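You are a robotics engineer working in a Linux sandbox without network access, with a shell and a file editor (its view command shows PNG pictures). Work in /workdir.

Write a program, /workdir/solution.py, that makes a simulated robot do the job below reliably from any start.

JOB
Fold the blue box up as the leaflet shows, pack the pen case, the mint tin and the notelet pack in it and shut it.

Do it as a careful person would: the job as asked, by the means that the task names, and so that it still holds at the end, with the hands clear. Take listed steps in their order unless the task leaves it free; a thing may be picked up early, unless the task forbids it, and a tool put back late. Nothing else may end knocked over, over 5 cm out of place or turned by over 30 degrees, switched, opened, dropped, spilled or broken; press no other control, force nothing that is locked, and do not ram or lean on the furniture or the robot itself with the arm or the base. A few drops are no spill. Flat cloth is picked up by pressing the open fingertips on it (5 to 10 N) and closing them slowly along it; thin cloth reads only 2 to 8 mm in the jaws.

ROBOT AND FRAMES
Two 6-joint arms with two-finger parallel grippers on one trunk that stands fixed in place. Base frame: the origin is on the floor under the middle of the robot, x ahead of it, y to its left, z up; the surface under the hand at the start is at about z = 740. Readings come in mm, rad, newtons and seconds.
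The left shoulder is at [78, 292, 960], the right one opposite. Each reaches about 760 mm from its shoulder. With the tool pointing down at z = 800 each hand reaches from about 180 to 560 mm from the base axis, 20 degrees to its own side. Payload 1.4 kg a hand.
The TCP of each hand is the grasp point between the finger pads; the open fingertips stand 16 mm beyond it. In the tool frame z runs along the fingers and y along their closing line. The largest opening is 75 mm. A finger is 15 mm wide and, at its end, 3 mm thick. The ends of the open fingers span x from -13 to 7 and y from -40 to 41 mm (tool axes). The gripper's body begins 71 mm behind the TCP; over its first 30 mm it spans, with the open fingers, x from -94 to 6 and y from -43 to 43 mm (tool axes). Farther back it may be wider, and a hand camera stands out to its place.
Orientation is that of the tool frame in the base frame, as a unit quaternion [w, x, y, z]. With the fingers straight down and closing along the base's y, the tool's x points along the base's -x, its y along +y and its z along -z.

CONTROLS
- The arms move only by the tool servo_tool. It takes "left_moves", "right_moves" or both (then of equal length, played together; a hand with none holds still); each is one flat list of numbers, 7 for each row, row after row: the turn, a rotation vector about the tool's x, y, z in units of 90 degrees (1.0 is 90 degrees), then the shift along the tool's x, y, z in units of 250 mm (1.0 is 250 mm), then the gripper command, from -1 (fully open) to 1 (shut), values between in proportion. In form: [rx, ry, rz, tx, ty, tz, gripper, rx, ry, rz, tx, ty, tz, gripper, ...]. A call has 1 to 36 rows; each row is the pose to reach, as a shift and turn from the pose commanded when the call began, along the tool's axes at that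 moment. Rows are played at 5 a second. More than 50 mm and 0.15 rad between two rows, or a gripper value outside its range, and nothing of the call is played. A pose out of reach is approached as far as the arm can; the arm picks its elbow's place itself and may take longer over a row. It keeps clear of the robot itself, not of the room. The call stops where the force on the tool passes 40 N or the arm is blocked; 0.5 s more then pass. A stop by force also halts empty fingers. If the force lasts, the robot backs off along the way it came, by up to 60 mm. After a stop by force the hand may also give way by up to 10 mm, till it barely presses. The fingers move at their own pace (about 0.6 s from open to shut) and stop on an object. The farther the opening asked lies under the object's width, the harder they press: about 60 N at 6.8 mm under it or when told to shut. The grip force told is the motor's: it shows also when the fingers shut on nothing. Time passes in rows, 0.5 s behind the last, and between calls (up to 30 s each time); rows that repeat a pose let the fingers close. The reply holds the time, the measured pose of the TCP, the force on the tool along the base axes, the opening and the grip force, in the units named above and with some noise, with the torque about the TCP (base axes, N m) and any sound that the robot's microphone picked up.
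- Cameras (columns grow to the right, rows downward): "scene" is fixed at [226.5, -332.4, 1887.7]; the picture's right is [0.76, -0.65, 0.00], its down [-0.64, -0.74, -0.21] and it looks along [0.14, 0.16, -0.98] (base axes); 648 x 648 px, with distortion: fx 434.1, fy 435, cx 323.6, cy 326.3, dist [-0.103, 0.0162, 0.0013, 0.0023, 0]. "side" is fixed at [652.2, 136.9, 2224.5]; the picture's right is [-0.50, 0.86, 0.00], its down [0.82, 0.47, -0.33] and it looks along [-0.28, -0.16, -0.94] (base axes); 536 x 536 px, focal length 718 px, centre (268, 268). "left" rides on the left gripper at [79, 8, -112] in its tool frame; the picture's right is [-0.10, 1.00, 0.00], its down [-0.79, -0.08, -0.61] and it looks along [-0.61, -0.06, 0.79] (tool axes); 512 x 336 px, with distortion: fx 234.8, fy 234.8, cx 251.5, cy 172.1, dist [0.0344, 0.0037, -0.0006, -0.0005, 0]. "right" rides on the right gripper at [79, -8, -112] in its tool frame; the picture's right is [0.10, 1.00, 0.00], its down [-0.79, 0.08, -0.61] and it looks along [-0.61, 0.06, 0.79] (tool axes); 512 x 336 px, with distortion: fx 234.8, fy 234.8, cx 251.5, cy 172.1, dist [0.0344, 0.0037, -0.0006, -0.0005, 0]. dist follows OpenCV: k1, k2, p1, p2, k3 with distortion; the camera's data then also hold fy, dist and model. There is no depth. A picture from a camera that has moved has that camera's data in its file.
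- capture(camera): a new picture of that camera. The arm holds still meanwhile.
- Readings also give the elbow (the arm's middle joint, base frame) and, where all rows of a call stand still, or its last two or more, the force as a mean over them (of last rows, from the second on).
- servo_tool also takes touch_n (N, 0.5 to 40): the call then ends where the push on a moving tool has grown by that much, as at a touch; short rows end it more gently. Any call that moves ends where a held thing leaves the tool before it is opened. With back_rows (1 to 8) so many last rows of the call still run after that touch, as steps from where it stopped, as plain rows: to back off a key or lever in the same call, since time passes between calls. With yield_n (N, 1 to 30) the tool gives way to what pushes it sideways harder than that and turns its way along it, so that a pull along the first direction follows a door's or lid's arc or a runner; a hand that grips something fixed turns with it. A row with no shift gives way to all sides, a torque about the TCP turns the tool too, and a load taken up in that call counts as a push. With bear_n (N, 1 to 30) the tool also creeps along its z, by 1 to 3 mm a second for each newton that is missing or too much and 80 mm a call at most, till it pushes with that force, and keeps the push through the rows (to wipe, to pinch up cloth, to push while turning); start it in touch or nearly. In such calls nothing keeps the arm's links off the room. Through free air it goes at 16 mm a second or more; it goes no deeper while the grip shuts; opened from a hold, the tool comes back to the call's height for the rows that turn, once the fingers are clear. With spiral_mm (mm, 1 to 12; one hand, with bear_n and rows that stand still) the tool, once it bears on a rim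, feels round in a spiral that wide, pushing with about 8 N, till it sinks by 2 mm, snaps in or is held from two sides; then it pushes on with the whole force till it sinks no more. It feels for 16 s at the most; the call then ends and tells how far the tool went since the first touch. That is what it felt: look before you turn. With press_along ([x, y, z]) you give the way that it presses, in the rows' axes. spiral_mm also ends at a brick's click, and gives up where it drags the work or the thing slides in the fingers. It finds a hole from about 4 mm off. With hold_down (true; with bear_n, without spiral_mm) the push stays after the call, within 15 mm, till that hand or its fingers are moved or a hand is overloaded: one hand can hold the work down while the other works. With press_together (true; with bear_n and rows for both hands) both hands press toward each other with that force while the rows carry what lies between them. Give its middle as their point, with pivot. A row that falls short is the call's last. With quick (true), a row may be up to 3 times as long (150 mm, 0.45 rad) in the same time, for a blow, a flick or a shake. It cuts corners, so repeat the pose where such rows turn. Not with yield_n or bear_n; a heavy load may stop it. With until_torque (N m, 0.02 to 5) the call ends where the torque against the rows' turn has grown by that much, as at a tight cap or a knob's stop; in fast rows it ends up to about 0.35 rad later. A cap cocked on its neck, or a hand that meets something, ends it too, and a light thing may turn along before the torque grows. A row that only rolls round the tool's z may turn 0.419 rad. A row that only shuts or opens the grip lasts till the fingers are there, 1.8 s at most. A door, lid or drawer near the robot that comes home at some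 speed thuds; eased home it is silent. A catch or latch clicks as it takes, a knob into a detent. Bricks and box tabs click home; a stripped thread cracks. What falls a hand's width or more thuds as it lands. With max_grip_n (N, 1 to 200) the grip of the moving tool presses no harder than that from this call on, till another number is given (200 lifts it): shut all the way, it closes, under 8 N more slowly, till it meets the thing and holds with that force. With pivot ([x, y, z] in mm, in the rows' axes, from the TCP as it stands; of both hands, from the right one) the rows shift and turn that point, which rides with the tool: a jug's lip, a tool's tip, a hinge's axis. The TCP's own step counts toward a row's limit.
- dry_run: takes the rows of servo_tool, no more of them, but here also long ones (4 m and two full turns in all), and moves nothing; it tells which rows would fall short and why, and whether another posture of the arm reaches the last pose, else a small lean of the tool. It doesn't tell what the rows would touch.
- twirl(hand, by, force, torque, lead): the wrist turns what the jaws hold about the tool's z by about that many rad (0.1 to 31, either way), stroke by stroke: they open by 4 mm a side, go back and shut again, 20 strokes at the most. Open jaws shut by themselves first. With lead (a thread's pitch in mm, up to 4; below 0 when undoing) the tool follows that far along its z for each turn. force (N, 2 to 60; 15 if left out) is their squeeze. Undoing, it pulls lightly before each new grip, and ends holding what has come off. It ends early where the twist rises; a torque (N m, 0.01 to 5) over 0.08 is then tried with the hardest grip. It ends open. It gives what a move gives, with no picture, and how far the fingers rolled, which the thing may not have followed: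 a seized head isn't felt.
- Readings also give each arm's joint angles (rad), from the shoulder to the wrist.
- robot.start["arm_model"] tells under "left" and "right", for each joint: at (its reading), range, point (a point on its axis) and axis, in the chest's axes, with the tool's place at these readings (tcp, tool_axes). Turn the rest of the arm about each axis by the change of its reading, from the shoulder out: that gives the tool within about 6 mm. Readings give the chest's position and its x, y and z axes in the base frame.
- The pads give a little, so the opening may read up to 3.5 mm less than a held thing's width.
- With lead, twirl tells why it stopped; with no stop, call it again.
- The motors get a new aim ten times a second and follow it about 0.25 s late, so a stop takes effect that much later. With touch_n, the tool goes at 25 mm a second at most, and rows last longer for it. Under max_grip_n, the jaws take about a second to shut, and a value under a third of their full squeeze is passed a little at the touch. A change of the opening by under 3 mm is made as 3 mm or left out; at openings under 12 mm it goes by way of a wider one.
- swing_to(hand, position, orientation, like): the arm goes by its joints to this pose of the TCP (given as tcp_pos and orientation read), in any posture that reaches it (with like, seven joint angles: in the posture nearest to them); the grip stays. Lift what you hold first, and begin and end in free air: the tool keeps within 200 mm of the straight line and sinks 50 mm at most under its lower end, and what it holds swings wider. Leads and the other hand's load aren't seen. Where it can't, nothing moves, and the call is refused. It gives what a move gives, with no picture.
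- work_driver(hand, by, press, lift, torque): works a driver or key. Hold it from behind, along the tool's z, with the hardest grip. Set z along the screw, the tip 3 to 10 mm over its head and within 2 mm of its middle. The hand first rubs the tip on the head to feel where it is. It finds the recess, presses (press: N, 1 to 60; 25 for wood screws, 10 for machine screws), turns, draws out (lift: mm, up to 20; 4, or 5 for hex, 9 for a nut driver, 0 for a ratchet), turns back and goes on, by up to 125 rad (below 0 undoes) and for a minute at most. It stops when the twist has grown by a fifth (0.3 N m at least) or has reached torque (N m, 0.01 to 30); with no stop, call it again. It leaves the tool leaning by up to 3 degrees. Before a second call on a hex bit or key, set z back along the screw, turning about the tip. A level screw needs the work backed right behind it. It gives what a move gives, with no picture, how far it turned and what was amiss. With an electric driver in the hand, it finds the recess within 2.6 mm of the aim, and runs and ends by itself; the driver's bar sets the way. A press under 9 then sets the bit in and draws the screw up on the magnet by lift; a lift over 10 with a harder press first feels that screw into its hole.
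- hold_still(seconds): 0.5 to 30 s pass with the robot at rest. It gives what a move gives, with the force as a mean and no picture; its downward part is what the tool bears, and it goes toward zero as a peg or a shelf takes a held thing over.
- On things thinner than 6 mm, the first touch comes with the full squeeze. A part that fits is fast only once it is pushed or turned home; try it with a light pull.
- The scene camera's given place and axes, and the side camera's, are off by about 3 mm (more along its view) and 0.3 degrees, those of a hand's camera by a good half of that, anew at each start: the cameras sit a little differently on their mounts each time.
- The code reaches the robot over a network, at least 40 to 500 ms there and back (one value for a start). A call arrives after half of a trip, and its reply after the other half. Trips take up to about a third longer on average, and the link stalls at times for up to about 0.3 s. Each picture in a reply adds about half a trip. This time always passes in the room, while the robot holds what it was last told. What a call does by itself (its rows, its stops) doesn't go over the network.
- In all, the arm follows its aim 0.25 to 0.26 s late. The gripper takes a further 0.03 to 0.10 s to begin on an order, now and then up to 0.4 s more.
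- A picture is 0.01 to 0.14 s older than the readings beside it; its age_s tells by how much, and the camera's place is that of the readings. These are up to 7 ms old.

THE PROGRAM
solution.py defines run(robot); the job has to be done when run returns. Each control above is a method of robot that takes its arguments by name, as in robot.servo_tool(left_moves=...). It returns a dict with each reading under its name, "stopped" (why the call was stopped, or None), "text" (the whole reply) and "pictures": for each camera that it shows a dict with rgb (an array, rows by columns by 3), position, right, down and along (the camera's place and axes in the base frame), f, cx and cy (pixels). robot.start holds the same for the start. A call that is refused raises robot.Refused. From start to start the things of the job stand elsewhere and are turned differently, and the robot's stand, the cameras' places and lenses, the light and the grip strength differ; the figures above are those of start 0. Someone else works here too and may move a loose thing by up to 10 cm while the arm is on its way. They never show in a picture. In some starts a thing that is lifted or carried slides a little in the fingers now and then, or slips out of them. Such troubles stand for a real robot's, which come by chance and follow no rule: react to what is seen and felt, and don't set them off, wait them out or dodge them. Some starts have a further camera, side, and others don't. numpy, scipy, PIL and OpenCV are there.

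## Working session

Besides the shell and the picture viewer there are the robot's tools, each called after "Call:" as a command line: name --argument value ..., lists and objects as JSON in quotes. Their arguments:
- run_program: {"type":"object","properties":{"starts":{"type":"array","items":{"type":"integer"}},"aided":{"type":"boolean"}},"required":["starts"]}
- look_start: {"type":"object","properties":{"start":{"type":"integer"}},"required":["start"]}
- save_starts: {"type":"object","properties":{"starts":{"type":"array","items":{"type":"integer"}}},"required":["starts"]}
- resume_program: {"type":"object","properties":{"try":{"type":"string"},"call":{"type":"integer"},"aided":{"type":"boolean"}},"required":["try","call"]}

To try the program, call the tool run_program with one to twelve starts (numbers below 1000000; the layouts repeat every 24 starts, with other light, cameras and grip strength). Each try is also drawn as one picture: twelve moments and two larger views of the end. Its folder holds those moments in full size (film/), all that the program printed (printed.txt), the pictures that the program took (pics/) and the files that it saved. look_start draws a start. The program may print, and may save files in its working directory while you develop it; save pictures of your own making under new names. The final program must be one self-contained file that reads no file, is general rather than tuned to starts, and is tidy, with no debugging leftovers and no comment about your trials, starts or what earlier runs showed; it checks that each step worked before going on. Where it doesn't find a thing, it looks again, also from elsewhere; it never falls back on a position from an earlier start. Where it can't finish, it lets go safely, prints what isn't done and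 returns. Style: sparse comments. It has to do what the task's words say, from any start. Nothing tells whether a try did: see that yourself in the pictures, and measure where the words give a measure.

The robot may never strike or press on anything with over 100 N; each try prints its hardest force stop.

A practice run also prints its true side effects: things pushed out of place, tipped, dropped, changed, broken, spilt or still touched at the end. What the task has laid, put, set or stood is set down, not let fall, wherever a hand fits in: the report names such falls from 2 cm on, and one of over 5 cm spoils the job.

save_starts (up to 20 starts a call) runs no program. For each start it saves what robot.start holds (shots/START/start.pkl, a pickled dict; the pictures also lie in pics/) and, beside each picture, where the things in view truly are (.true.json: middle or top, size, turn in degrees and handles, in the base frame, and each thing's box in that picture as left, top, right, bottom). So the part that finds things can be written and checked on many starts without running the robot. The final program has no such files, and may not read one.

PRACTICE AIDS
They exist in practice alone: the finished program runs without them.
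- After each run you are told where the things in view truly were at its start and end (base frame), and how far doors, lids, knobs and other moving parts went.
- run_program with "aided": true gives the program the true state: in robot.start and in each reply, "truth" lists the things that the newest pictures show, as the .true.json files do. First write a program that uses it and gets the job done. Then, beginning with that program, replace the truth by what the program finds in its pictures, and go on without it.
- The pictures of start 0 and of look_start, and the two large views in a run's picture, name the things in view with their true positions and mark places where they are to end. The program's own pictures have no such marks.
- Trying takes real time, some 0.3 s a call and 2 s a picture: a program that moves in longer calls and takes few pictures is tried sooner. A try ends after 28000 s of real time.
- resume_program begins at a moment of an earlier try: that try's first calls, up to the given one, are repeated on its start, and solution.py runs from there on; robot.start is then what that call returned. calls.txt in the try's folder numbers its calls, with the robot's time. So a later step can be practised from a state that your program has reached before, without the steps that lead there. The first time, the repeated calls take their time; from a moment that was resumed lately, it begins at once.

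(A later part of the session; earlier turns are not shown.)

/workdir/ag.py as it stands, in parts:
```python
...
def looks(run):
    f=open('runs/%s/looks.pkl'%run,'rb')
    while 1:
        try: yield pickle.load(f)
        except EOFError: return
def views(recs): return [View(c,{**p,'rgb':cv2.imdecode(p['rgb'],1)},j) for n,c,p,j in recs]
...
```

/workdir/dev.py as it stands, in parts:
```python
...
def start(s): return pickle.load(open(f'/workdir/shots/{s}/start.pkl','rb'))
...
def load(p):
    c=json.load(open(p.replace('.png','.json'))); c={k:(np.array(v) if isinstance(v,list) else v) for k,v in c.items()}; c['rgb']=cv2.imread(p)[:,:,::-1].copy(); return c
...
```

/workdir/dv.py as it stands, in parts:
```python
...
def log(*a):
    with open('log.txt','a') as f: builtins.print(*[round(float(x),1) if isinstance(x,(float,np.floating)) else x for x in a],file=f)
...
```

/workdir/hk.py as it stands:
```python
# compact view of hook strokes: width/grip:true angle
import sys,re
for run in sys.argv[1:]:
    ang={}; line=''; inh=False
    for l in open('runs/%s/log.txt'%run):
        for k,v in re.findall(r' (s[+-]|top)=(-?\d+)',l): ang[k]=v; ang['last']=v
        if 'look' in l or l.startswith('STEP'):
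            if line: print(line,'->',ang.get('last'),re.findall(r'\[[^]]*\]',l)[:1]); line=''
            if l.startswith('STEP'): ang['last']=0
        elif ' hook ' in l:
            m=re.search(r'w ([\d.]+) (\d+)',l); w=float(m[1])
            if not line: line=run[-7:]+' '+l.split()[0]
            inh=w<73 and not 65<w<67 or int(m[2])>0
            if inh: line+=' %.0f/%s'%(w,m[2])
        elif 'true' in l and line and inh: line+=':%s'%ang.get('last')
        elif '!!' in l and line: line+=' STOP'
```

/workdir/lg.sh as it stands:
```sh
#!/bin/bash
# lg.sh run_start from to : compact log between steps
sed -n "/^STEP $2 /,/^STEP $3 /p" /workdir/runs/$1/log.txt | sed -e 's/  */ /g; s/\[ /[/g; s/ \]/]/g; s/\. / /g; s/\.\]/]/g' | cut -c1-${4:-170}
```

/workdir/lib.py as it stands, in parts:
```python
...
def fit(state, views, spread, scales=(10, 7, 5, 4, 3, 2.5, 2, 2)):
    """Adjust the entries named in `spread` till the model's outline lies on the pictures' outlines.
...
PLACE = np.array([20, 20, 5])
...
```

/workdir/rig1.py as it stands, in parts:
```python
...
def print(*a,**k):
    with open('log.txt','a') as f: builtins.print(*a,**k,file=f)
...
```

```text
truly, at the start (base frame, mm): blue box middle [351.0, -58.0, 741.0], turned 169.0 degrees; pen case middle [472.0, -530.0, 750.0], turned 20.0 degrees; blue box inside top [350.0, -60.0, 743.0], turned 169.0 degrees; mint tin middle [452.0, 183.0, 750.0], turned 99.0 degrees; notelet pack middle [306.0, 255.0, 749.0], turned -45.0 degrees; blue box back wall middle [329.0, -172.0, 741.0], turned to -0.0 degrees (shut 90.0, open 0.0); blue box right back ear middle [211.0, -148.0, 741.0], turned to 0.0 degrees (shut 90.0, open 0.0); blue box right front ear middle [255.0, 80.0, 741.0], turned to -0.0 degrees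 (shut 90.0, open 0.0); blue box right side middle [232.0, -35.0, 741.0], turned to 0.0 degrees (shut 90.0, open 0.0); blue box lid middle [308.0, -280.0, 741.0], turned to 0.0 degrees (shut 90.0, open 0.0); blue box left back ear middle [447.0, -194.0, 741.0], turned to 0.0 degrees (shut 90.0, open 0.0); blue box front wall middle [373.0, 56.0, 741.0], turned to -0.0 degrees (shut 90.0, open 0.0); blue box right lid wing middle [199.0, -262.0, 741.0], turned to 0.0 degrees (shut 90.0, open 0.0); blue box wall top middle [378.0, 82.0, 741.0], turned to -0.0 degrees (shut 90.0, open 0.0); blue box inner wall middle [383.0, 109.0, 741.0], turned to 0.0 degrees (shut 90.0, open 0.0); blue box left side middle [469.0, -81.0, 741.0], turned to 0.0 degrees (shut 90.0, open 0.0)
truly, at the end (base frame, mm): blue box inside top [389.0, 124.0, 743.0], turned -178.0 degrees; blue box wall top middle [386.0, 215.0, 790.0], turned to 85.1 degrees (shut 90.0, open 0.0); blue box front wall middle [385.0, 218.0, 766.0], turned to 89.4 degrees (shut 90.0, open 0.0); blue box inner wall middle [386.0, 211.0, 766.0], turned to 94.1 degrees (shut 90.0, open 0.0); blue box lid flap middle [386.0, 206.0, 764.0], turned to 85.5 degrees (shut 90.0, open 0.0); blue box right side middle [292.0, 123.0, 766.0], turned to 89.6 degrees (shut 90.0, open 0.0); blue box right lid wing middle [296.0, 119.0, 768.0], turned to 88.2 degrees (shut 90.0, open 0.0); blue box lid middle [389.0, 119.0, 786.0], turned to 94.3 degrees (shut 90.0, open 0.0); blue box right back ear middle [322.0, 35.0, 766.0], turned to 89.4 degrees (shut 90.0, open 0.0); blue box left lid wing middle [481.0, 125.0, 768.0], turned to 90.0 degrees (shut 90.0, open 0.0); blue box left side middle [485.0, 129.0, 766.0], turned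 to 89.6 degrees (shut 90.0, open 0.0); blue box back wall middle [392.0, 34.0, 766.0], turned to 87.8 degrees (shut 90.0, open 0.0)
truly, parts that move: blue box back wall turns from 90 (shut) to 0 (open) degrees: -0 at the start, -1.9 to 90.5 on the way, 87.8 at the end; blue box right back ear turns from 90 (shut) to 0 (open) degrees: 0 at the start, -16.5 to 150.4 on the way, 89.4 at the end; blue box right front ear turns from 90 (shut) to 0 (open) degrees: -0 at the start, -16.1 to 149.6 on the way, 89.6 at the end; blue box right side turns from 90 (shut) to 0 (open) degrees: 0 at the start, 0 to 143.3 on the way, 89.6 at the end; blue box lid turns from 90 (shut) to 0 (open) degrees: 0 at the start, -0.4 to 94.3 on the way, 94.3 at the end; blue box left back ear turns from 90 (shut) to 0 (open) degrees: 0 at the start, -22.6 to 148.3 on the way, 89.5 at the end; blue box front wall turns from 90 (shut) to 0 (open) degrees: -0 at the start, -1.1 to 90.6 on the way, 89.4 at the end; blue box right lid wing turns from 90 (shut) to 0 (open) degrees: 0 at the start, 0 to 148.7 on the way, 88.2 at the end

start 9: the program ran to its end; ended at 1106 s after 687 calls; force stops 0; side effects: none; picture: runs/056_start9/film.png
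truly, at the start (base frame, mm): blue box middle [490.0, -140.0, 741.0], turned -8.0 degrees; pen case middle [364.0, -404.0, 750.0], turned -27.0 degrees; blue box inside top [491.0, -139.0, 743.0], turned -8.0 degrees; mint tin middle [471.0, 363.0, 750.0], turned 0.0 degrees; notelet pack middle [483.0, 280.0, 749.0], turned 98.0 degrees; blue box left side middle [371.0, -124.0, 741.0], turned to 0.0 degrees (shut 90.0, open 0.0); blue box left lid wing middle [412.0, 102.0, 741.0], turned to 0.0 degrees (shut 90.0, open 0.0); blue box left back ear middle [387.0, -10.0, 741.0], turned to 0.0 degrees (shut 90.0, open 0.0); blue box left front ear middle [355.0, -241.0, 741.0], turned to -0.0 degrees (shut 90.0, open 0.0); blue box front wall middle [475.0, -255.0, 741.0], turned to -0.0 degrees (shut 90.0, open 0.0); blue box back wall middle [506.0, -26.0, 741.0], turned to -0.0 degrees (shut 90.0, open 0.0); blue box lid middle [521.0, 84.0, 741.0], turned to 0.0 degrees (shut 90.0, open 0.0); blue box wall top middle [471.0, -282.0, 741.0], turned to -0.0 degrees (shut 90.0, open 0.0); blue box inner wall middle [467.0, -309.0, 741.0], turned to 0.0 degrees (shut 90.0, open 0.0); blue box lid flap middle [535.0, 189.0, 741.0], turned to 0.0 degrees (shut 90.0, open 0.0); blue box right side middle [610.0, -157.0, 741.0], turned to 0.0 degrees (shut 90.0, open 0.0)
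truly, at the end (base frame, mm): blue box middle [399.0, -118.0, 741.0], turned -1.0 degrees; blue box inside top [399.0, -116.0, 743.0], turned -1.0 degrees; blue box wall top middle [398.0, -207.0, 790.0], turned to 86.4 degrees (shut 90.0, open 0.0); blue box front wall middle [398.0, -210.0, 766.0], turned to 89.4 degrees (shut 90.0, open 0.0); blue box inner wall middle [399.0, -203.0, 766.0], turned to 92.7 degrees (shut 90.0, open 0.0); blue box lid flap middle [399.0, -198.0, 764.0], turned to 85.1 degrees (shut 90.0, open 0.0); blue box left side middle [303.0, -117.0, 766.0], turned to 89.6 degrees (shut 90.0, open 0.0); blue box left lid wing middle [307.0, -113.0, 768.0], turned to 88.8 degrees (shut 90.0, open 0.0); blue box lid middle [399.0, -111.0, 786.0], turned to 94.6 degrees (shut 90.0, open 0.0); blue box right lid wing middle [492.0, -114.0, 768.0], turned to 89.1 degrees (shut 90.0, open 0.0); blue box right side middle [496.0, -119.0, 766.0], turned to 89.6 degrees (shut 90.0, open 0.0); blue box back wall middle [400.0, -25.0, 766.0], turned to 87.5 degrees (shut 90.0, open 0.0)
truly, parts that move: blue box left side turns from 90 (shut) to 0 (open) degrees: 0 at the start, 0 to 143.5 on the way, 89.6 at the end; blue box left lid wing turns from 90 (shut) to 0 (open) degrees: 0 at the start, 0 to 149.6 on the way, 88.8 at the end; blue box left back ear turns from 90 (shut) to 0 (open) degrees: 0 at the start, -20.7 to 149.3 on the way, 90 at the end; blue box left front ear turns from 90 (shut) to 0 (open) degrees: -0 at the start, -20.7 to 149.7 on the way, 89.6 at the end; blue box front wall turns from 90 (shut) to 0 (open) degrees: -0 at the start, -0.7 to 90.5 on the way, 89.4 at the end; blue box back wall turns from 90 (shut) to 0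 (open) degrees: -0 at the start, -2 to 90.5 on the way, 87.5 at the end; blue box lid turns from 90 (shut) to 0 (open) degrees: 0 at the start, -0.5 to 94.6 on the way, 94.6 at the end; blue box wall top turns from 90 (shut) to 0 (open) degrees: -0 at the start, -0 to 98 on the way, 86.4 at the end

start 12: the program ran to its end; ended at 827 s after 487 calls; force stops 0; side effects: none; picture: runs/056_start12/film.png
truly, at the start (base frame, mm): blue box middle [480.0, 158.0, 741.0], turned 151.0 degrees; pen case middle [509.0, -360.0, 750.0], turned -5.0 degrees; blue box inside top [479.0, 156.0, 743.0], turned 151.0 degrees; mint tin middle [693.0, 402.0, 750.0], turned 58.0 degrees; notelet pack middle [437.0, 451.0, 749.0], turned -62.0 degrees; blue box right lid wing middle [272.0, 11.0, 741.0], turned to 0.0 degrees (shut 90.0, open 0.0); blue box lid middle [370.0, -40.0, 741.0], turned to -0.0 degrees (shut 90.0, open 0.0); blue box lid flap middle [319.0, -133.0, 741.0], turned to 0.0 degrees (shut 90.0, open 0.0); blue box right back ear middle [319.0, 115.0, 741.0], turned to 0.0 degrees (shut 90.0, open 0.0); blue box back wall middle [424.0, 57.0, 741.0], turned to -0.0 degrees (shut 90.0, open 0.0); blue box right side middle [375.0, 216.0, 741.0], turned to 0.0 degrees (shut 90.0, open 0.0); blue box left lid wing middle [466.0, -97.0, 741.0], turned to 0.0 degrees (shut 90.0, open 0.0); blue box right front ear middle [432.0, 319.0, 741.0], turned to -0.0 degrees (shut 90.0, open 0.0); blue box left back ear middle [530.0, -1.0, 741.0], turned to 0.0 degrees (shut 90.0, open 0.0); blue box front wall middle [536.0, 259.0, 741.0], turned to -0.0 degrees (shut 90.0, open 0.0); blue box wall top middle [550.0, 283.0, 741.0],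 turned to -0.0 degrees (shut 90.0, open 0.0)
truly, at the end (base frame, mm): blue box middle [388.0, 308.0, 741.0], turned -180.0 degrees; pen case middle [514.0, -370.0, 750.0], turned 32.0 degrees; blue box inside top [388.0, 306.0, 743.0], turned -180.0 degrees; mint tin middle [534.0, 442.0, 750.0], turned 68.0 degrees; notelet pack middle [437.0, 451.0, 749.0], turned -62.0 degrees; blue box wall top middle [387.0, 397.0, 790.0], turned to 87.9 degrees (shut 90.0, open 0.0); blue box inner wall middle [387.0, 393.0, 766.0], turned to 91.2 degrees (shut 90.0, open 0.0); blue box front wall middle [387.0, 400.0, 766.0], turned to 89.4 degrees (shut 90.0, open 0.0); blue box right side middle [291.0, 307.0, 766.0], turned to 89.2 degrees (shut 90.0, open 0.0); blue box left side middle [485.0, 309.0, 766.0], turned to 89.2 degrees (shut 90.0, open 0.0); blue box right back ear middle [319.0, 219.0, 766.0], turned to 89.2 degrees (shut 90.0, open 0.0); blue box left back ear middle [459.0, 220.0, 766.0], turned to 88.5 degrees (shut 90.0, open 0.0); blue box back wall middle [389.0, 197.0, 755.0], turned to 35.1 degrees (shut 90.0, open 0.0); blue box lid middle [390.0, 108.0, 821.0], turned to 2.0 degrees (shut 90.0, open 0.0); blue box right lid wing middle [279.0, 104.0, 823.0], turned to -0.0 degrees (shut 90.0, open 0.0); blue box left lid wing middle [501.0, 106.0, 823.0], turned to 0.2 degrees (shut 90.0, open 0.0)
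truly, parts that move: blue box right lid wing turns from 90 (shut) to 0 (open) degrees: 0 at the start, 0 to 0 on the way, -0 at the end; blue box lid turns from 90 (shut) to 0 (open) degrees: -0 at the start, -0.8 to 16.2 on the way, 2 at the end; blue box lid flap turns from 90 (shut) to 0 (open) degrees: 0 at the start, 0 to 1.3 on the way, 1.2 at the end; blue box right back ear turns from 90 (shut) to 0 (open) degrees: 0 at the start, -14.8 to 149.8 on the way, 89.2 at the end; blue box back wall turns from 90 (shut) to 0 (open) degrees: -0 at the start, -0.8 to 52.1 on the way, 35.1 at the end; blue box right side turns from 90 (shut) to 0 (open) degrees: 0 at the start, 0 to 143 on the way, 89.2 at the end; blue box left lid wing turns from 90 (shut) to 0 (open) degrees: 0 at the start, 0 to 0.2 on the way, 0.2 at the end; blue box right front ear turns from 90 (shut) to 0 (open) degrees: -0 at the start, -14.5 to 148.1 on the way, 89.6 at the end

start 15: the program ran to its end; ended at 1188 s after 647 calls; force stops 0; side effects: none; picture: runs/056_start15/film.png
truly, at the start (base frame, mm): blue box middle [481.0, 164.0, 741.0], turned 148.0 degrees; pen case middle [481.0, -278.0, 750.0], turned -156.0 degrees; blue box inside top [480.0, 163.0, 743.0], turned 148.0 degrees; mint tin middle [681.0, 423.0, 750.0], turned 132.0 degrees; notelet pack middle [459.0, 441.0, 749.0], turned -1.0 degrees; blue box right lid wing middle [266.0, 27.0, 741.0], turned to 0.0 degrees (shut 90.0, open 0.0); blue box lid middle [362.0, -28.0, 741.0], turned to -0.0 degrees (shut 90.0, open 0.0); blue box lid flap middle [307.0, -119.0, 741.0], turned to 0.0 degrees (shut 90.0, open 0.0); blue box right back ear middle [318.0, 129.0, 741.0], turned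 to 0.0 degrees (shut 90.0, open 0.0); blue box back wall middle [420.0, 66.0, 741.0], turned to -0.0 degrees (shut 90.0, open 0.0); blue box left lid wing middle [455.0, -89.0, 741.0], turned to 0.0 degrees (shut 90.0, open 0.0); blue box right side middle [379.0, 228.0, 741.0], turned to 0.0 degrees (shut 90.0, open 0.0); blue box right front ear middle [441.0, 327.0, 741.0], turned to -0.0 degrees (shut 90.0, open 0.0); blue box left back ear middle [523.0, 3.0, 741.0], turned to 0.0 degrees (shut 90.0, open 0.0); blue box front wall middle [542.0, 263.0, 741.0], turned to -0.0 degrees (shut 90.0, open 0.0); blue box wall top middle [557.0, 286.0, 741.0], turned to -0.0 degrees (shut 90.0, open 0.0)
truly, at the end (base frame, mm): blue box middle [399.0, 127.0, 741.0], turned -179.0 degrees; blue box inside top [399.0, 125.0, 743.0], turned -179.0 degrees; blue box wall top middle [398.0, 216.0, 790.0], turned to 86.6 degrees (shut 90.0, open 0.0); blue box front wall middle [398.0, 219.0, 766.0], turned to 89.4 degrees (shut 90.0, open 0.0); blue box inner wall middle [398.0, 212.0, 766.0], turned to 92.6 degrees (shut 90.0, open 0.0); blue box lid flap middle [398.0, 207.0, 763.0], turned to 85.1 degrees (shut 90.0, open 0.0); blue box right side middle [303.0, 125.0, 766.0], turned to 89.6 degrees (shut 90.0, open 0.0); blue box right lid wing middle [307.0, 121.0, 767.0], turned to 88.8 degrees (shut 90.0, open 0.0); blue box lid middle [400.0, 120.0, 786.0], turned to 94.7 degrees (shut 90.0, open 0.0); blue box right back ear middle [332.0, 37.0, 766.0], turned to 89.4 degrees (shut 90.0, open 0.0); blue box left lid wing middle [492.0, 124.0, 767.0], turned to 89.3 degrees (shut 90.0, open 0.0); blue box left side middle [496.0, 129.0, 766.0], turned to 89.6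 degrees (shut 90.0, open 0.0); blue box back wall middle [401.0, 34.0, 766.0], turned to 87.5 degrees (shut 90.0, open 0.0)
truly, parts that move: blue box right lid wing turns from 90 (shut) to 0 (open) degrees: 0 at the start, 0 to 149.5 on the way, 88.8 at the end; blue box lid turns from 90 (shut) to 0 (open) degrees: -0 at the start, -0.2 to 94.7 on the way, 94.7 at the end; blue box lid flap turns from 90 (shut) to 0 (open) degrees: 0 at the start, -13.8 to 132.1 on the way, 85.1 at the end; blue box right back ear turns from 90 (shut) to 0 (open) degrees: 0 at the start, -16.4 to 149.5 on the way, 89.4 at the end; blue box back wall turns from 90 (shut) to 0 (open) degrees: -0 at the start, -1.9 to 90.5 on the way, 87.5 at the end; blue box left lid wing turns from 90 (shut) to 0 (open) degrees: 0 at the start, 0 to 150.2 on the way, 89.3 at the end; blue box right side turns from 90 (shut) to 0 (open) degrees: 0 at the start, 0 to 143.3 on the way, 89.6 at the end; blue box right front ear turns from 90 (shut) to 0 (open) degrees: -0 at the start, -15.9 to 149.6 on the way, 89.6 at the end

start 19: the program ran to its end; ended at 570 s after 381 calls; force stops 3, the hardest at 40 N; side effects: none; picture: runs/056_start19/film.png
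truly, at the start (base frame, mm): blue box middle [343.0, -84.0, 741.0], turned 173.0 degrees; pen case middle [283.0, -526.0, 750.0], turned 29.0 degrees; blue box inside top [343.0, -86.0, 743.0], turned 173.0 degrees; mint tin middle [402.0, 199.0, 750.0], turned 169.0 degrees; notelet pack middle [232.0, 238.0, 749.0], turned 29.0 degrees; blue box left lid wing middle [423.0, -326.0, 741.0], turned to 0.0 degrees (shut 90.0, open 0.0); blue box lid middle [314.0, -309.0, 741.0], turned to 0.0 degrees (shut 90.0, open 0.0); blue box back wall middle [328.0, -199.0, 741.0], turned to -0.0 degrees (shut 90.0, open 0.0); blue box left back ear middle [447.0, -214.0, 741.0], turned to 0.0 degrees (shut 90.0, open 0.0); blue box right front ear middle [239.0, 48.0, 741.0], turned to -0.0 degrees (shut 90.0, open 0.0); blue box wall top middle [362.0, 58.0, 741.0], turned to -0.0 degrees (shut 90.0, open 0.0); blue box front wall middle [358.0, 31.0, 741.0], turned to -0.0 degrees (shut 90.0, open 0.0); blue box inner wall middle [365.0, 84.0, 741.0], turned to 0.0 degrees (shut 90.0, open 0.0); blue box lid flap middle [300.0, -414.0, 741.0], turned to 0.0 degrees (shut 90.0, open 0.0); blue box right lid wing middle [203.0, -297.0, 741.0], turned to 0.0 degrees (shut 90.0, open 0.0); blue box left side middle [463.0, -100.0, 741.0], turned to 0.0 degrees (shut 90.0, open 0.0)
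truly, at the end (base frame, mm): blue box middle [288.0, -86.0, 742.0], turned 178.0 degrees; pen case middle [283.0, -526.0, 750.0], turned 29.0 degrees; blue box inside top [288.0, -88.0, 743.0], turned 178.0 degrees; mint tin middle [390.0, 344.0, 750.0], turned -177.0 degrees; notelet pack middle [250.0, 334.0, 749.0], turned -86.0 degrees; blue box lid middle [280.0, -312.0, 741.0], turned to 0.0 degrees (shut 90.0, open 0.0); blue box right lid wing middle [169.0, -311.0, 742.0], turned to 0.2 degrees (shut 90.0, open 0.0); blue box lid flap middle [276.0, -418.0, 741.0], turned to -0.0 degrees (shut 90.0, open 0.0); blue box back wall middle [284.0, -202.0, 742.0], turned to -0.0 degrees (shut 90.0, open 0.0); blue box left lid wing middle [390.0, -319.0, 742.0], turned to 0.2 degrees (shut 90.0, open 0.0); blue box left back ear middle [388.0, -205.0, 764.0], turned to 0.3 degrees (shut 90.0, open 0.0); blue box right back ear middle [163.0, -197.0, 742.0], turned to 0.4 degrees (shut 90.0, open 0.0); blue box left side middle [393.0, -90.0, 764.0], turned to 70.1 degrees (shut 90.0, open 0.0); blue box right side middle [168.0, -81.0, 742.0], turned to 0.5 degrees (shut 90.0, open 0.0); blue box inner wall middle [294.0, 84.0, 742.0], turned to 0.0 degrees (shut 90.0, open 0.0); blue box wall top middle [293.0, 57.0, 742.0], turned to 0.0 degrees (shut 90.0, open 0.0)
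truly, parts that move: blue box left lid wing turns from 90 (shut) to 0 (open) degrees: 0 at the start, 0 to 0.2 on the way, 0.2 at the end; blue box lid turns from 90 (shut) to 0 (open) degrees: 0 at the start, -0.1 to 0 on the way, 0 at the end; blue box back wall turns from 90 (shut) to 0 (open) degrees: -0 at the start, -0 to 0.3 on the way, -0 at the end; blue box left back ear turns from 90 (shut) to 0 (open) degrees: 0 at the start, 0 to 0.4 on the way, 0.3 at the end; blue box right front ear turns from 90 (shut) to 0 (open) degrees: -0 at the start, -0 to 0.3 on the way, 0.3 at the end; blue box wall top turns from 90 (shut) to 0 (open) degrees: -0 at the start, -0 to -0 on the way, 0 at the end; blue box front wall turns from 90 (shut) to 0 (open) degrees: -0 at the start, -0 to 0.4 on the way, 0.2 at the end; blue box inner wall turns from 90 (shut) to 0 (open) degrees: 0 at the start, 0 to 0 on the way, 0 at the end

start 20: the program ran to its end; ended at 924 s after 650 calls; force stops 4, the hardest at 40 N; side effects: none; picture: runs/056_start20/film.png
truly, at the start (base frame, mm): blue box middle [264.0, 14.0, 741.0], turned 179.0 degrees; pen case middle [342.0, -526.0, 750.0], turned -137.0 degrees; blue box inside top [263.0, 12.0, 743.0], turned 179.0 degrees; mint tin middle [400.0, 295.0, 750.0], turned 35.0 degrees; notelet pack middle [258.0, 317.0, 749.0], turned -81.0 degrees; blue box front wall middle [266.0, 130.0, 741.0], turned to -0.0 degrees (shut 90.0, open 0.0); blue box wall top middle [267.0, 157.0, 741.0], turned to -0.0 degrees (shut 90.0, open 0.0); blue box inner wall middle [268.0, 184.0, 741.0], turned to 0.0 degrees (shut 90.0, open 0.0); blue box left front ear middle [387.0, 129.0, 741.0], turned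 to -0.0 degrees (shut 90.0, open 0.0); blue box left side middle [384.0, 11.0, 741.0], turned to 0.0 degrees (shut 90.0, open 0.0); blue box back wall middle [261.0, -102.0, 741.0], turned to -0.0 degrees (shut 90.0, open 0.0); blue box left back ear middle [381.0, -104.0, 741.0], turned to 0.0 degrees (shut 90.0, open 0.0); blue box lid middle [258.0, -212.0, 741.0], turned to 0.0 degrees (shut 90.0, open 0.0); blue box left lid wing middle [369.0, -218.0, 741.0], turned to 0.0 degrees (shut 90.0, open 0.0); blue box right side middle [143.0, 17.0, 741.0], turned to 0.0 degrees (shut 90.0, open 0.0); blue box right back ear middle [140.0, -98.0, 741.0], turned to 0.0 degrees (shut 90.0, open 0.0)
truly, at the end (base frame, mm): blue box inside top [393.0, 120.0, 743.0], turned 179.0 degrees; blue box wall top middle [393.0, 210.0, 790.0], turned to 88.0 degrees (shut 90.0, open 0.0); blue box front wall middle [393.0, 213.0, 766.0], turned to 89.4 degrees (shut 90.0, open 0.0); blue box inner wall middle [393.0, 206.0, 766.0], turned to 91.2 degrees (shut 90.0, open 0.0); blue box lid flap middle [393.0, 203.0, 767.0], turned to 88.7 degrees (shut 90.0, open 0.0); blue box right side middle [296.0, 122.0, 766.0], turned to 89.2 degrees (shut 90.0, open 0.0); blue box right lid wing middle [300.0, 120.0, 769.0], turned to 88.6 degrees (shut 90.0, open 0.0); blue box lid middle [393.0, 116.0, 788.0], turned to 91.4 degrees (shut 90.0, open 0.0); blue box right back ear middle [322.0, 34.0, 766.0], turned to 89.6 degrees (shut 90.0, open 0.0); blue box left lid wing middle [485.0, 118.0, 769.0], turned to 89.3 degrees (shut 90.0, open 0.0); blue box left side middle [489.0, 121.0, 766.0], turned to 89.2 degrees (shut 90.0, open 0.0); blue box back wall middle [392.0,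 30.0, 766.0], turned to 89.6 degrees (shut 90.0, open 0.0); box leaflet middle [659.0, -244.0, 873.0], turned -75.0 degrees
truly, parts that move: blue box front wall turns from 90 (shut) to 0 (open) degrees: -0 at the start, -0.2 to 90.5 on the way, 89.4 at the end; blue box wall top turns from 90 (shut) to 0 (open) degrees: -0 at the start, -0 to 98.1 on the way, 88 at the end; blue box inner wall turns from 90 (shut) to 0 (open) degrees: 0 at the start, 0 to 109.3 on the way, 91.2 at the end; blue box left front ear turns from 90 (shut) to 0 (open) degrees: -0 at the start, -23.1 to 148.9 on the way, 89.6 at the end; blue box left side turns from 90 (shut) to 0 (open) degrees: 0 at the start, 0 to 146 on the way, 89.2 at the end; blue box back wall turns from 90 (shut) to 0 (open) degrees: -0 at the start, -3 to 90.5 on the way, 89.6 at the end; blue box left back ear turns from 90 (shut) to 0 (open) degrees: 0 at the start, -23.5 to 148.2 on the way, 89.6 at the end; blue box lid turns from 90 (shut) to 0 (open) degrees: 0 at the start, -0.5 to 91.4 on the way, 91.4 at the end
```

```bash
cd /workdir; cat > sm.sh <<'E'
#!/bin/bash
# summary of a run number
for d in runs/$1_start*; do echo "== ${d#runs/}"; awk '/^STEP/{s=$2} /^FAILED|^GAVE|^CRASH|^END/{print s": "$0}' $d/log.txt | sed "s/'attempt', //; s/', '/ /g; s/; the commanded pose is now the measured one//" | cut -c1-${2:-170}; grep -q "^END" $d/log.txt && tail -1 $d/log.txt | sed 's/  */ /g'; done
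E
chmod +x sm.sh; ./sm.sh 056
```

```text
== 056_start0
22: END ok 618 t 968 real 1759
 true 624 [399. 117. 178.2] front=89 top=85 inner=94 back=88 lid=94 flap=86 s+=90 w+=89 s-=90 w-=90
== 056_start1
13: FAILED 413 the tabs do not click ['roll_front']
22: END ok 650 t 919 real 1638
 true 656 [396.6 134.6 182.1] front=90 top=81 inner=98 back=88 lid=94 flap=86 s+=90 s-=90 w-=89
== 056_start12
5: FAILED 86 no hand reaches it ['fold_side lift_side choose']
15: FAILED 440 the arm fell short ['raise_back go move move']
15: FAILED 455 the box does not look as it should ['raise_back hold_tray straddle approach look']
15: FAILED 470 the box does not look as it should ['raise_back hold_tray straddle approach look']
15: GAVE UP 15 485 the box does not look as it should ['raise_back hold_tray straddle approach look']
== 056_start15
3: FAILED 74 the mint tin does not lie where it should ['make_room put']
5: FAILED 112 no hand reaches it ['fold_side lift_side choose']
19: FAILED 550 the pen case has gone ['pack pick inspect']
22: END ok 641 t 1159 real 1826
 true 647 [399.4 127.2 181.1] front=89 top=87 inner=93 back=88 lid=95 flap=85 s+=90 w+=89 s-=90 w-=89
== 056_start19
5: FAILED 175 its edge does not come up ['fold_side lift_side']
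5: FAILED 291 its edge does not come up ['fold_side lift_side']
5: FAILED 368 the box does not look as it should ['fold_side bring_blank straddle approach look']
5: GAVE UP 5 380 it does not get there ['fold_side bring_blank']
== 056_start2
22: END ok 603 t 939 real 1702
 true 609 [395.8 112. 180.6] front=89 top=88 inner=91 back=88 lid=95 flap=85 s+=90 w+=88 s-=90 w-=89
== 056_start20
20: FAILED 567 stopped in row 1 (left hand): the held thing left the tool ['pack put travel go move move']
22: END ok 644 t 899 real 1675
 true 650 None front=89 top=88 inner=91 back=90 lid=91 flap=89 s+=89 w+=89 s-=89 w-=89
== 056_start3
22: END ok 606 t 939 real 1631
 true 612 None front=89 top=85 inner=94 back=88 lid=94 flap=85 s+=90 w+=88 s-=90 w-=89
== 056_start4
13: FAILED 383 stopped in row 2 (left hand): the force on the tool passed its limit at 40 N (the readings are from after the stop) ['roll_front go move move']
22: END ok 615 t 1053 real 1742
 true 621 [409.2 125. 181.2] front=89 top=85 inner=94 back=88 lid=95 flap=85 s+=90 w+=88 s-=90 w-=89
== 056_start6
22: END ok 560 t 942 real 1657
 true 566 None front=89 top=87 inner=92 back=88 lid=95 flap=85 s+=90 w+=89 s-=90 w-=90
== 056_start8
5: FAILED 174 its edge does not come up ['fold_side lift_side']
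16: FAILED 523 the arm fell short ['fold_wing crease straddle go move move']
22: END ok 700 t 1001 real 1799
 true 706 None front=89 top=85 inner=94 back=88 lid=94 flap=86 s+=90 w+=88 s-=90 w-=90
== 056_start9
19: FAILED 543 the pen case has gone ['pack pick inspect']
20: FAILED 577 the fingers do not hold it ['pack pick pinch check_grip']
20: FAILED 605 the mint tin does not lie where it should ['pack put']
22: END ok 681 t 1079 real 1760
 true 687 [399.2 118. 180.6] front=89 top=86 inner=93 back=88 lid=95 flap=85 s+=90 s-=90 w-=89
```

```bash
cd /workdir && mkdir -p bak/v2 && cp p?.py dv.py bak/v2/; grep plan runs/056_start12/log.txt; ./lg.sh 056_start12 15 16 140 | head -16; python3 hk.py 056_start19 056_start8 2>&1 | cut -c1-150 | head -50
```

```text
  plan [410  10 172] [440 110 150] edge 310.0 leaflet [830.1 164.3] 249.5
STEP 15 fold the back wall up call 423 t 728 real 1219
 look 0.96 426 [394.4 22.4 177.2] err [10.9 -15.7 -1.4] top=89 inner=90 s-=89
 428 straddle l at [-5 -73.2 33.3] lag [-1.2 -0 3.3] F [0 1 1] w 36.1 0
 429 straddle l at [-4.6 -73.5 22.1] lag [-0.8 -0.2 0.1] F [-2 2 0] w 36.1 0
 430 pinch l at [-4.4 -72.8 21.7] lag [-0.5 0.4 -0.3] F [1 0 0] w 8.7 55
 431 hold_tray l at [-3.7 -73 21.5] lag [0.2 0.2 -0.5] F [-1 1 7] w 8.7 55
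 432 drag l at [-0.2 -171 21.3] lag [-3 4.8 -0.7] F [1 2 2] w 8.7 55
 look 0.94 434 [397.2 118.8 181.8] err [13.3 -15.6 -1.4]
 437 raise_back l at [-8.2 -80.7 22.1] lag [-3.1 -2.4 -0.4] F [-3 1 0] w 8.7 55
 438 raise_back r at [4.6 316.8 65.9] lag [-0.1 1.7 -1.5] F [-3 1 1] w 74.9 0
 439 raise_back l at [-6.3 -74.5 21.2] lag [-1.3 -2.1 -0.8] F [1 -2 4] w 8.7 54
 !! 440 ['right hand out of reach, approached as far as the arm can: row 16 (row 16: the arm would meet the other arm; short by 13.0 mm and 
FAILED 440 the arm fell short ['raise_back', 'go', 'move', 'move']
 true 442 [397.3 120.4 182.7] lid=16
 look 0.73 452 [388.2 308 180.6] err [16.3 -15.5 0.1] back=35(0) lid=2
 look 0.59 455 [388.2 308 180.6] err [16.3 -15.5 0.1] back=35(0)
start19 79 63/6 46/0 0/11:0 -> 0 ['[343.  -84.6 172.6]']
start19 92 61/7 59/11 13/0:0 -> 0 ['[340.  -83.8 173.1]']
start19 105 61/5 40/0 0/35:0 -> 0 ['[340.  -83.8 173.1]']
start19 118 62/9 33/0 0/0:0 -> 0 ['[341.8 -84.  173. ]']
start19 131 STOP -> 0 ['[341.8 -84.  173. ]']
start19 141 64/9 49/0 0/41:0 -> 0 ['[343.  -84.4 173.1]']
start19 154 63/11 12/0 0/0:0 -> 0 ['[341.6 -84.8 173. ]']
start19 167 63/11 61/12 13/0:0 -> 0 ['[340.7 -84.3 173.2]']
start19 192 62/12 43/0 STOP 0/0 -> 0 ['[344. -84. 173.]']
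start19 205 63/5 48/0 STOP 0/0 -> 0 ['[349.  -84.4 172.6]']
start19 218 63/5 59/12 0/10:0 -> 0 ['[346.2 -84.  172.9]']
start19 231 63/12 49/0 0/41:0 -> 0 ['[349.6 -84.  172.8]']
start19 244 61/8 59/8 18/0:0 -> 1 ['[345.8 -84.  172.9]']
start19 257 63/9 60/12 0/0:3 -> 3 ['[339.  -83.2 173.1]']
start19 270 64/1 61/9 19/0:5 -> 5 ['[334.8 -83.  173.5]']
start19 283 63/9 62/10 25/0:8 -> 8 ['[320.9 -83.  174.6]']
start19 308 63/5 59/11 42/19:37 -> 16 ['[306.  -84.6 176.2]']
start19 321 64/5 58/9 41/15:54 -> 28 ['[294.6 -85.8 177.1]']
start19 334 47/1 36/15 32/20:74 -> 41 ['[292.4 -86.4 177.2]']
start19 347 44/4 12/2 3/25:119:119 -> 70 ['[288.4 -85.8 177.7]']
_start8 78 70/12 65/0 STOP 0/0 -> 0 ['[354.  -58.6 168.8]']
_start8 91 68/12 50/0 0/42:0 -> 0 ['[356.8 -59.  168.7]']
_start8 104 69/9 23/0 0/11:0 -> 0 ['[357.2 -59.4 168.8]']
_start8 117 67/7 64/11 3/0:2 -> 2 ['[353.4 -58.8 169. ]']
_start8 130 STOP -> 2 ['[353.4 -58.8 169. ]']
_start8 140 68/11 67/12 STOP 0/42 -> 10 ['[349.2 -58.8 169.4]']
_start8 153 66/10 63/10 STOP 10/0 -> 18 ['[339.6 -56.8 170.2]']
_start8 166 44/18 40/15 31/17:66 -> 35 ['[330.6 -57.7 170.8]']
_start8 191 42/3 14/1 3/25:120:120 -> 70 ['[326.  -56.4 171.2]']
_start8 241 66/9 65/13 24/0:0 -> 0 ['[361.6   7.  185.3]']
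_start8 254 65/5 62/8 0/0:9 -> 9 ['[362.    8.  185.5]']
_start8 267 66/4 63/10 STOP 12/0 -> 17 ['[362.    8.  185.5]']
_start8 280 51/4 42/19 37/15:61 -> 32 ['[363.    8.8 186.2]']
_start8 293 47/5 24/4 3/24:117:117 -> 68 ['[366.   11.  186.5]']
_start8 425 64/10 63/13 41/12:10 -> 3 ['[362.4   6.8 187.3]']
```

```bash
cd /workdir && cat hk.py; python3 hk.py $(ls runs | grep 056_ | grep -v "start19\|start8") 2>&1 | awk '{k=$1; $1="";$2=""; sub(/\[.*/,""); if(k!=p){printf "\n%s",k;p=k}; printf " |%s",$0}' | sed 's/  */ /g; s/ -> />/g'; echo; ./lg.sh 056_start19 5 6 130 | sed -n 2,24p
```

```text
# compact view of hook strokes: width/grip:true angle
import sys,re
for run in sys.argv[1:]:
    ang={}; line=''; inh=False
    for l in open('runs/%s/log.txt'%run):
        for k,v in re.findall(r' (s[+-]|top)=(-?\d+)',l): ang[k]=v; ang['last']=v
        if 'look' in l or l.startswith('STEP'):
            if line: print(line,'->',ang.get('last'),re.findall(r'\[[^]]*\]',l)[:1]); line=''
            if l.startswith('STEP'): ang['last']=0
        elif ' hook ' in l:
            m=re.search(r'w ([\d.]+) (\d+)',l); w=float(m[1])
            if not line: line=run[-7:]+' '+l.split()[0]
            inh=w<73 and not 65<w<67 or int(m[2])>0
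            if inh: line+=' %.0f/%s'%(w,m[2])
        elif 'true' in l and line and inh: line+=':%s'%ang.get('last')
        elif '!!' in l and line: line+=' STOP'

_start0 | 62/11 62/16 26/0:6>6 | 62/8 60/13 43/18:40>18 | 49/4 41/20 36/17:60>32 | 46/4 23/3 3/24:116:116>68 | 67/9 66/12 STOP 0/1>7 | 67/9 65/10 STOP 4/0>15 | 44/21 41/20 STOP STOP 0/22>34 | 45/3 2/48 3/25:119:119>69 | 66/11 64/15 34/0:0>0 | 66/9 65/13 24/0:0>0 | 65/14 65/10 43/8:7>1 
_start1 | 62/6 59/11 28/0:8>8 | 62/6 59/11 43/18:41>18 | 43/15 40/21 36/19:53>27 | 41/8 11/2 3/23:117:117>68 | 63/10 62/12 STOP 0/0>5 | 66/5 62/11 STOP 0/14>13 | STOP>13 | 45/16 37/21 STOP STOP 0/38>27 | 47/0 34/20 24/20:120:120>70 | 65/11 64/14 30/0:3>87 | 65/7 63/7 42/14:10>87 
start12 | 55/17 50/15 43/20:41>19 | 49/12 40/21 37/20:69>37 | 32/4 10/13 2/22:122:122>71 | 64/7 63/10 STOP 0/41>8 | 65/6 61/13 STOP 14/0>18 | 46/4 43/21 38/19:61>33 | 68/0 65/0 34/8 12/3 4/25:118:118>69 | 67/9 66/12 22/0:87>87 
start15 | 67/14 66/12 49/2:40>19 | 46/9 41/19 36/17:68>37 | 43/0 17/2 3/25:118:118>69 | 65/9 64/12 STOP 0/18>11 | 65/9 63/8 STOP 0/0>20 | 48/3 41/20 35/19:65>35 | 67/0 45/4 19/3 3/26:118:118>69 | 66/11 65/15 47/5:0>0 
_start2 | 67/9 66/13 0/14:11>11 | 54/6 45/20 41/19:50>25 | 51/1 40/20 35/16:113>59 | 48/6 24/0 2/23:121:121>70 | 63/9 62/12 STOP 0/0>12 | 45/19 43/18 STOP 0/43>23 | 42/10 39/20 STOP STOP 0/18>37 | 15/3 3/24 4/26:119:119>69 | 64/11 63/15 47/13:5>0 
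start20 | 66/10 65/14 34/0:11>11 | 67/11 65/11 STOP 25/0>18 | 65/11 63/11 43/18:52>26 | 46/8 39/19 32/18:75>41 | 46/5 26/3 2/23:122:122>72 | STOP 52/0>0 | 66/8 65/11 43/0 STOP 0/0>15 | 51/6 STOP 20/12>15 | 51/5 44/24 42/19:54>27 | 51/6 40/20 35/15:118:118>68 | 66/7 64/11 22/0:0>0 | 66/8 65/15 47/2:6>0 
_start3 | 66/7 65/13 31/0:6>6 | 51/7 46/18 43/19:43>20 | 51/5 42/19 36/20:64>34 | 51/5 26/4 3/26:117:117>69 | 66/8 65/8 STOP 0/15>13 | 68/6 65/10 STOP 0/4>22 | 46/11 40/22 31/23:72>39 | 16/3 2/50 3/26:121:121>70 | 66/7 64/9 47/12:0>0 | 64/11 62/13 42/18:6>2 
_start4 | STOP STOP 64/6 STOP 63/7 STOP 28/0 STOP:4 STOP STOP>4 | STOP STOP 65/11 STOP 64/13 STOP 43/20 STOP:35 STOP STOP>16 | STOP STOP 51/5 STOP 44/24 STOP 40/18 STOP:55 STOP STOP>28 | STOP STOP 42/0 STOP 38/19 STOP STOP 2/25 STOP:118 STOP STOP:118 STOP STOP STOP>70 | STOP STOP 64/9 STOP 64/12 STOP STOP 0/17 STOP STOP STOP STOP>11 | STOP STOP 63/12 STOP 61/13 STOP STOP 17/12 STOP STOP STOP STOP>29 | STOP STOP 50/4 STOP 38/16 STOP 20/13 STOP:121 STOP STOP:121 STOP STOP STOP>71 | STOP STOP 66/7 STOP 65/10 STOP 36/0 STOP:0 STOP STOP>0 | STOP STOP 66/9 STOP 65/11 STOP 47/17 STOP:8 STOP STOP>1 
_start6 | 64/9 63/14 20/0:9>9 | 44/15 42/20 39/19:49>25 | 46/4 39/19 26/14:118:118>70 | 66/8 63/11 STOP 0/32>11 | 65/10 63/10 STOP 5/0>18 | 42/17 39/19 STOP 7/0>36 | 27/3 2/40 3/26:121:121>70 | 64/10 63/12 42/15:6>1 
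_start9 | 62/4 57/12 0/23:0>0 | 60/3 40/0 0/12:0>0 | 60/2 16/0 0/14:0>0 | 60/13 58/13 22/0:6>6 | 62/6 59/9 44/20:39>16 | 45/5 42/19 37/14:59>31 | 39/12 14/2 3/24:118:118>69 | 65/9 64/13 STOP 0/13>12 | 66/9 64/9 STOP 4/0>21 | 41/19 39/21 37/20:65>35 | 26/4 2/37 3/24:122:122>71 | 65/6 63/11 42/15:7>1 
 look 0.95 77 [343 -84.2 172.6] err [-9.4 -20.2 -2.6] s-=0(-4)
 79 hook r at [-67.5 34.7 14.4] lag [2.8 -0.1 1.4] F [2 1 1] w 75.1 0
 80 hook r at [-66.4 36.4 -5.7] lag [3.8 1.7 -7.7] F [2 0 20] w 74.8 0
 81 hook r at [-69.5 37.6 -7] lag [0.8 2.8 -9] F [1 2 21] w 63.2 6
 82 hook r at [-61 36.9 -7.4] lag [9.3 2.1 -9.4] F [-4 -1 20] w 46.2 0
 83 hook r at [-51.1 35.9 -12.5] lag [19.1 1.1 -14.5] F [0 2 19] w 0.0 11
 true 86 [346.2 -84.4 172.5]
 87 hook r at [-69.3 34.6 32.3] lag [-2.1 -0.3 0.3] F [-1 -1 -1] w 74.5 0
 look 0.93 90 [343 -84.6 172.6] err [-8 -21 -3.1] s-=0(-6)
 92 hook r at [-69.2 37.5 15.3] lag [2.4 1.5 2.3] F [2 1 0] w 74.5 0
 93 hook r at [-67.5 36 -5.3] lag [4.2 0 -7.3] F [1 -1 21] w 74.5 0
 94 hook r at [-71.5 37.3 -7.3] lag [0.1 1.2 -9.3] F [-3 -1 20] w 61.2 7
 95 hook r at [-69.8 37 -7] lag [1.8 1 -9] F [-6 0 19] w 58.8 11
 96 hook r at [-57.2 36.4 -12.5] lag [14.4 0.4 -14.5] F [-5 0 13] w 12.9 0
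 true 99 [346.2 -84.6 172.5]
 100 hook r at [-70.7 34.5 31.4] lag [-2.2 -1.8 -0.6] F [3 1 1] w 75.1 0
 look 0.93 103 [340 -83.8 173.1] err [-8.1 -20.5 -3.4] s-=0(-5)
 105 hook r at [-68.5 36.3 12.8] lag [2.7 0.5 -0.2] F [2 1 1] w 75.1 0
 106 hook r at [-67.9 37.7 -5.1] lag [3.3 1.8 -7.1] F [0 -1 20] w 74.8 0
 107 hook r at [-70.5 37.5 -7] lag [0.7 1.7 -9] F [-4 -2 19] w 61.2 5
 108 hook r at [-60.5 37.5 -7.6] lag [10.7 1.7 -9.6] F [-2 -1 20] w 40.1 0
 109 hook r at [-54.5 38 -12.3] lag [16.7 2.2 -14.3] F [-1 -1 17] w 0.0 35
 true 112 [344.6 -84 172.8]
```

```bash
cd /workdir && for d in runs/056_start*; do echo -n "${d#runs/056_} "; grep -m1 calib $d/log.txt | sed 's/  */ /g' | tr '\n' ' '; grep " look" $d/log.txt | sed -n 2p | sed 's/.*look \([0-9.]*\).*err/\1 err/; s/  */ /g' | cut -c1-36 | tr '\n' ' '; grep hold_down $d/log.txt | awk 'NR%2==0' | sed 's/.*hold_down \(.\) at \[\([^]]*\)\].*/\1 \2/' | awk '{printf "%s%s ",$1,$4}'; echo; done; python3 - <<'E'
import pickle,numpy as np
for n in (0,1,12,19):
    p=pickle.load(open('shots/%d/start.pkl'%n,'rb'))['pictures']['scene']; print(n,p['position'],p['along'],p['f'],p['rgb'].shape)
E
```

```text
start0  calib [-0.5 -0. 0.2 0.6 -0.4 0.7] [ 0.3 0.3 -0.1 -0.6 0.1 1. ] 0.96 err [-3.1 0.1 0.5] l0.5 r-1. r-2.5 
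start1  calib [ 1.7 0.4 -0.3 -0.9 0.8 1.4] [-1.5 0.2 0.6 2.1 0.7 -1.9] 0.97 err [-4.8 -9.5 -1.5] l-1. r0.3 r-1.3 r-0.7 
start12  calib [ 1.6 0. -1. -3.3 -1.3 0.4] [-2.9 1.1 -1.5 3.3 1.2 1.2] 0.95 err [ 13.2 -18.9 -2. ] l3.2 l2.4 r0.8 r-0.8 
start15  calib [ 1.1 -0.5 0.1 -2.5 1.1 0.1] [-1. 0.4 -0.4 -0.6 0.9 1.6] 0.96 err [ 8.8 -7. -0.4] l4.6 l1.9 r-0.1 r-2. 
start19  calib [ 3.1 0.5 -1. -1.9 -2.3 -1.6] [-3.8 1. 0.8 4.1 1. -2.2] 0.93 err [-13.5 -21.3 -3.9] 
start2  calib [-1.7 0.8 -1. 3.7 -0.6 -0.8] [ 0.8 0.2 -0.2 0.7 -0. 2.2] 0.97 err [-5.9 7. 0.7] l1.3 r1.2 r0.5 
start20  calib [ 0. 0.8 -0.8 -0.5 0.1 0.3] [-0. -0.2 0.2 -1. -0.3 0.2] 0.95 err [ 0.9 -1. -0.1] l-1.8 r0.9 r-0.2 
start3  calib [-0.8 0.2 -0.1 -0.5 -0.9 -2.9] [-2.1 1.1 -1.9 1.3 -3.4 3.6] 0.96 err [ 3.2 2.5 -0.6] l-1. r0.7 r-0.9 
start4  calib [-0.5 -0.3 0.8 3.4 -0.9 3.5] [-0.8 0. 1. 3.1 -0.6 -7.4] 0.92 err [-18.3 -3.5 -0. ] l0.4 r1. r-1.2 r-0.4 
start6  calib [-1.5 0.3 -0. 1.7 -0.2 -0.2] [ 1.7 0.4 -0.6 -1.3 0.5 -1.6] 0.98 err [-1.5 7.5 1.4] l-0.2 r0.6 r-1.3 
start8  calib [ 1.2 0.7 -0.7 -0.4 0.3 0.2] [-1.4 0.9 -0.5 1.3 -0.4 -2.3] 0.95 err [-4.2 -6.3 -1. ] l-0.3 r-2.1 r-3.4 
start9  calib [ 1. -0.6 0.1 1.2 0.6 1.8] [-0.7 -0.2 0.7 1.7 0.4 -2.7] 0.97 err [-10.4 8.7 0.6] r1. l4. l2.4 
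0 [ 226.5 -332.4 1887.7] [ 0.1366  0.1587 -0.9778] 434.1 (648, 648, 3)
1 [ 473.9   75.1 1884.2] [-0.0735 -0.0669 -0.9951] 547.9 (648, 648, 3)
12 [ 378.2  -36.7 1886.9] [ 0.0728  0.0617 -0.9954] 492.6 (648, 648, 3)
19 [ 104.9  -40.  1852.4] [ 0.0648 -0.1494 -0.9866] 428.6 (648, 648, 3)
```

```bash
cd /workdir && cat > cb.py <<'E'
from ag import *
import time
for run in sys.argv[1:]:
    L=list(looks(run)); n,st,sp,recs,t=[l for l in L if len(l[3])>5][0]; vs=views(recs); T=L[0][4]['place']
    print(run,'first',fit(L[0][1],views(L[0][3]),{'place':PLACE})[0]['place']-T)
    for sc in((10,7,5,4,3,2.5,2,2),(30,20,15,10,10,7,7,5,5,4,4,3,3,2.5,2.5,2,2,2,2,2)):
        t0=time.time(); s,offs=fit(st,vs,sp,sc)
        print(' ',s['place']-T,s['mount','scene'],s['arm','left'],s['arm','right'],'%.0fs'%(time.time()-t0)); print('   ',s['mount','left'],s['mount','right'],' '.join('%.1f/%d'%(np.median(abs(o)),(abs(o)<4).sum()) for o in offs))
E
python3 cb.py 056_start19 056_start12 056_start4 | sed 's/  */ /g'
```

```text
056_start19 first [ 3.7 -2.9 -0.3]
 [-13.3 -21.5 -4. ] [ 4.2 -1.4 0.6 0.2 0.9 0.5] [ 3.1 0.5 -1. -1.9 -2.3 -1.6] [-3.8 1. 0.8 4.1 1. -2.2] 1s
 [-0.3 2.2 0.1 -0.5 0.2 0.2] [ 0.1 0.5 -1.2 -0.4 0. 0. ] 5.0/117 0.9/111 1.0/148 1.0/150 0.9/96 1.0/149 1.3/157 1.9/139 1.9/136 0.8/111 0.7/160 43.6/111 1.7/162 50.3/169 1.0/138
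 [-13.4 -21.5 -4. ] [ 4. -1.5 0.7 0.3 0.8 0.5] [ 3.1 0.5 -1. -1.9 -2.3 -1.6] [-3.8 1. 0.8 4.1 1. -2.2] 4s
 [-0.3 2.2 0.1 -0.4 0.2 0.2] [ 0.1 0.5 -1.1 -0.4 0. 0. ] 5.3/113 0.9/111 1.0/148 1.0/150 0.9/96 1.0/149 1.3/157 1.9/139 1.9/136 0.8/111 0.7/161 43.7/111 1.7/162 50.3/169 1.1/138
056_start12 first [-2.4 4.2 -0.1]
 [ 13.2 -18.9 -2.1] [ 4.7 0.9 0.8 -0.1 1. 0.8] [ 1.6 0. -1. -3.3 -1.3 0.4] [-2.9 1.1 -1.5 3.3 1.2 1.2] 1s
 [ 0.1 0.6 -0.5 -0. 0.1 0.1] [ 0.7 -1. 0. 0. 0. -0. ] 1.4/162 0.8/117 0.7/86 1.1/152 1.0/105 0.9/133 0.9/118 1.0/156 1.6/90 0.9/100 1.3/146 1.7/78 1.6/164 0.8/92 4.7/85
 [ 13.2 -19. -2.1] [ 4.7 0.9 0.8 -0.1 1. 0.8] [ 1.6 0. -1. -3.3 -1.3 0.4] [-2.9 1. -1.5 3.3 1.2 1.2] 3s
 [ 0.1 0.6 -0.5 -0. 0.1 0.1] [ 0.7 -1.1 0. -0. 0. -0. ] 1.4/162 0.8/117 0.7/86 1.1/152 1.0/105 0.9/133 0.9/118 0.9/156 1.7/90 0.9/100 1.3/146 1.7/78 1.5/164 0.8/91 4.8/85
056_start4 first [ 3.7 -1.2 0.1]
 [-18.3 -3.5 -0. ] [ 1.7 5.8 -7.7 -0.8 0.3 0.1] [-0.5 -0.3 0.8 3.4 -0.9 3.5] [-0.8 0. 1. 3.1 -0.6 -7.4] 2s
 [ 0.4 1. -0.2 -0. 0.1 0. ] [ 0.2 1.2 -0.7 0.2 -0.1 -0.1] 0.6/178 1.8/121 4.5/110 16.1/176 0.8/135 0.9/151 1.4/126 1.3/149 1.2/130 1.1/174 0.8/150 6.5/154 13.5/159 1.6/207 2.9/127
 [-18.3 -3.4 -0. ] [ 1.7 5.8 -7.5 -0.8 0.3 0.1] [-0.5 -0.3 0.8 3.4 -0.9 3.5] [-0.8 0. 1. 3.2 -0.6 -7.4] 4s
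 [ 0.3 1. -0.2 -0. 0.1 0. ] [ 0.3 1.1 -0.7 0.2 -0.1 -0.1] 0.6/178 1.8/121 4.4/111 16.1/176 0.8/135 0.9/151 1.4/125 1.3/149 1.2/130 1.1/174 0.8/150 6.5/154 13.5/159 1.7/207 2.9/127
```

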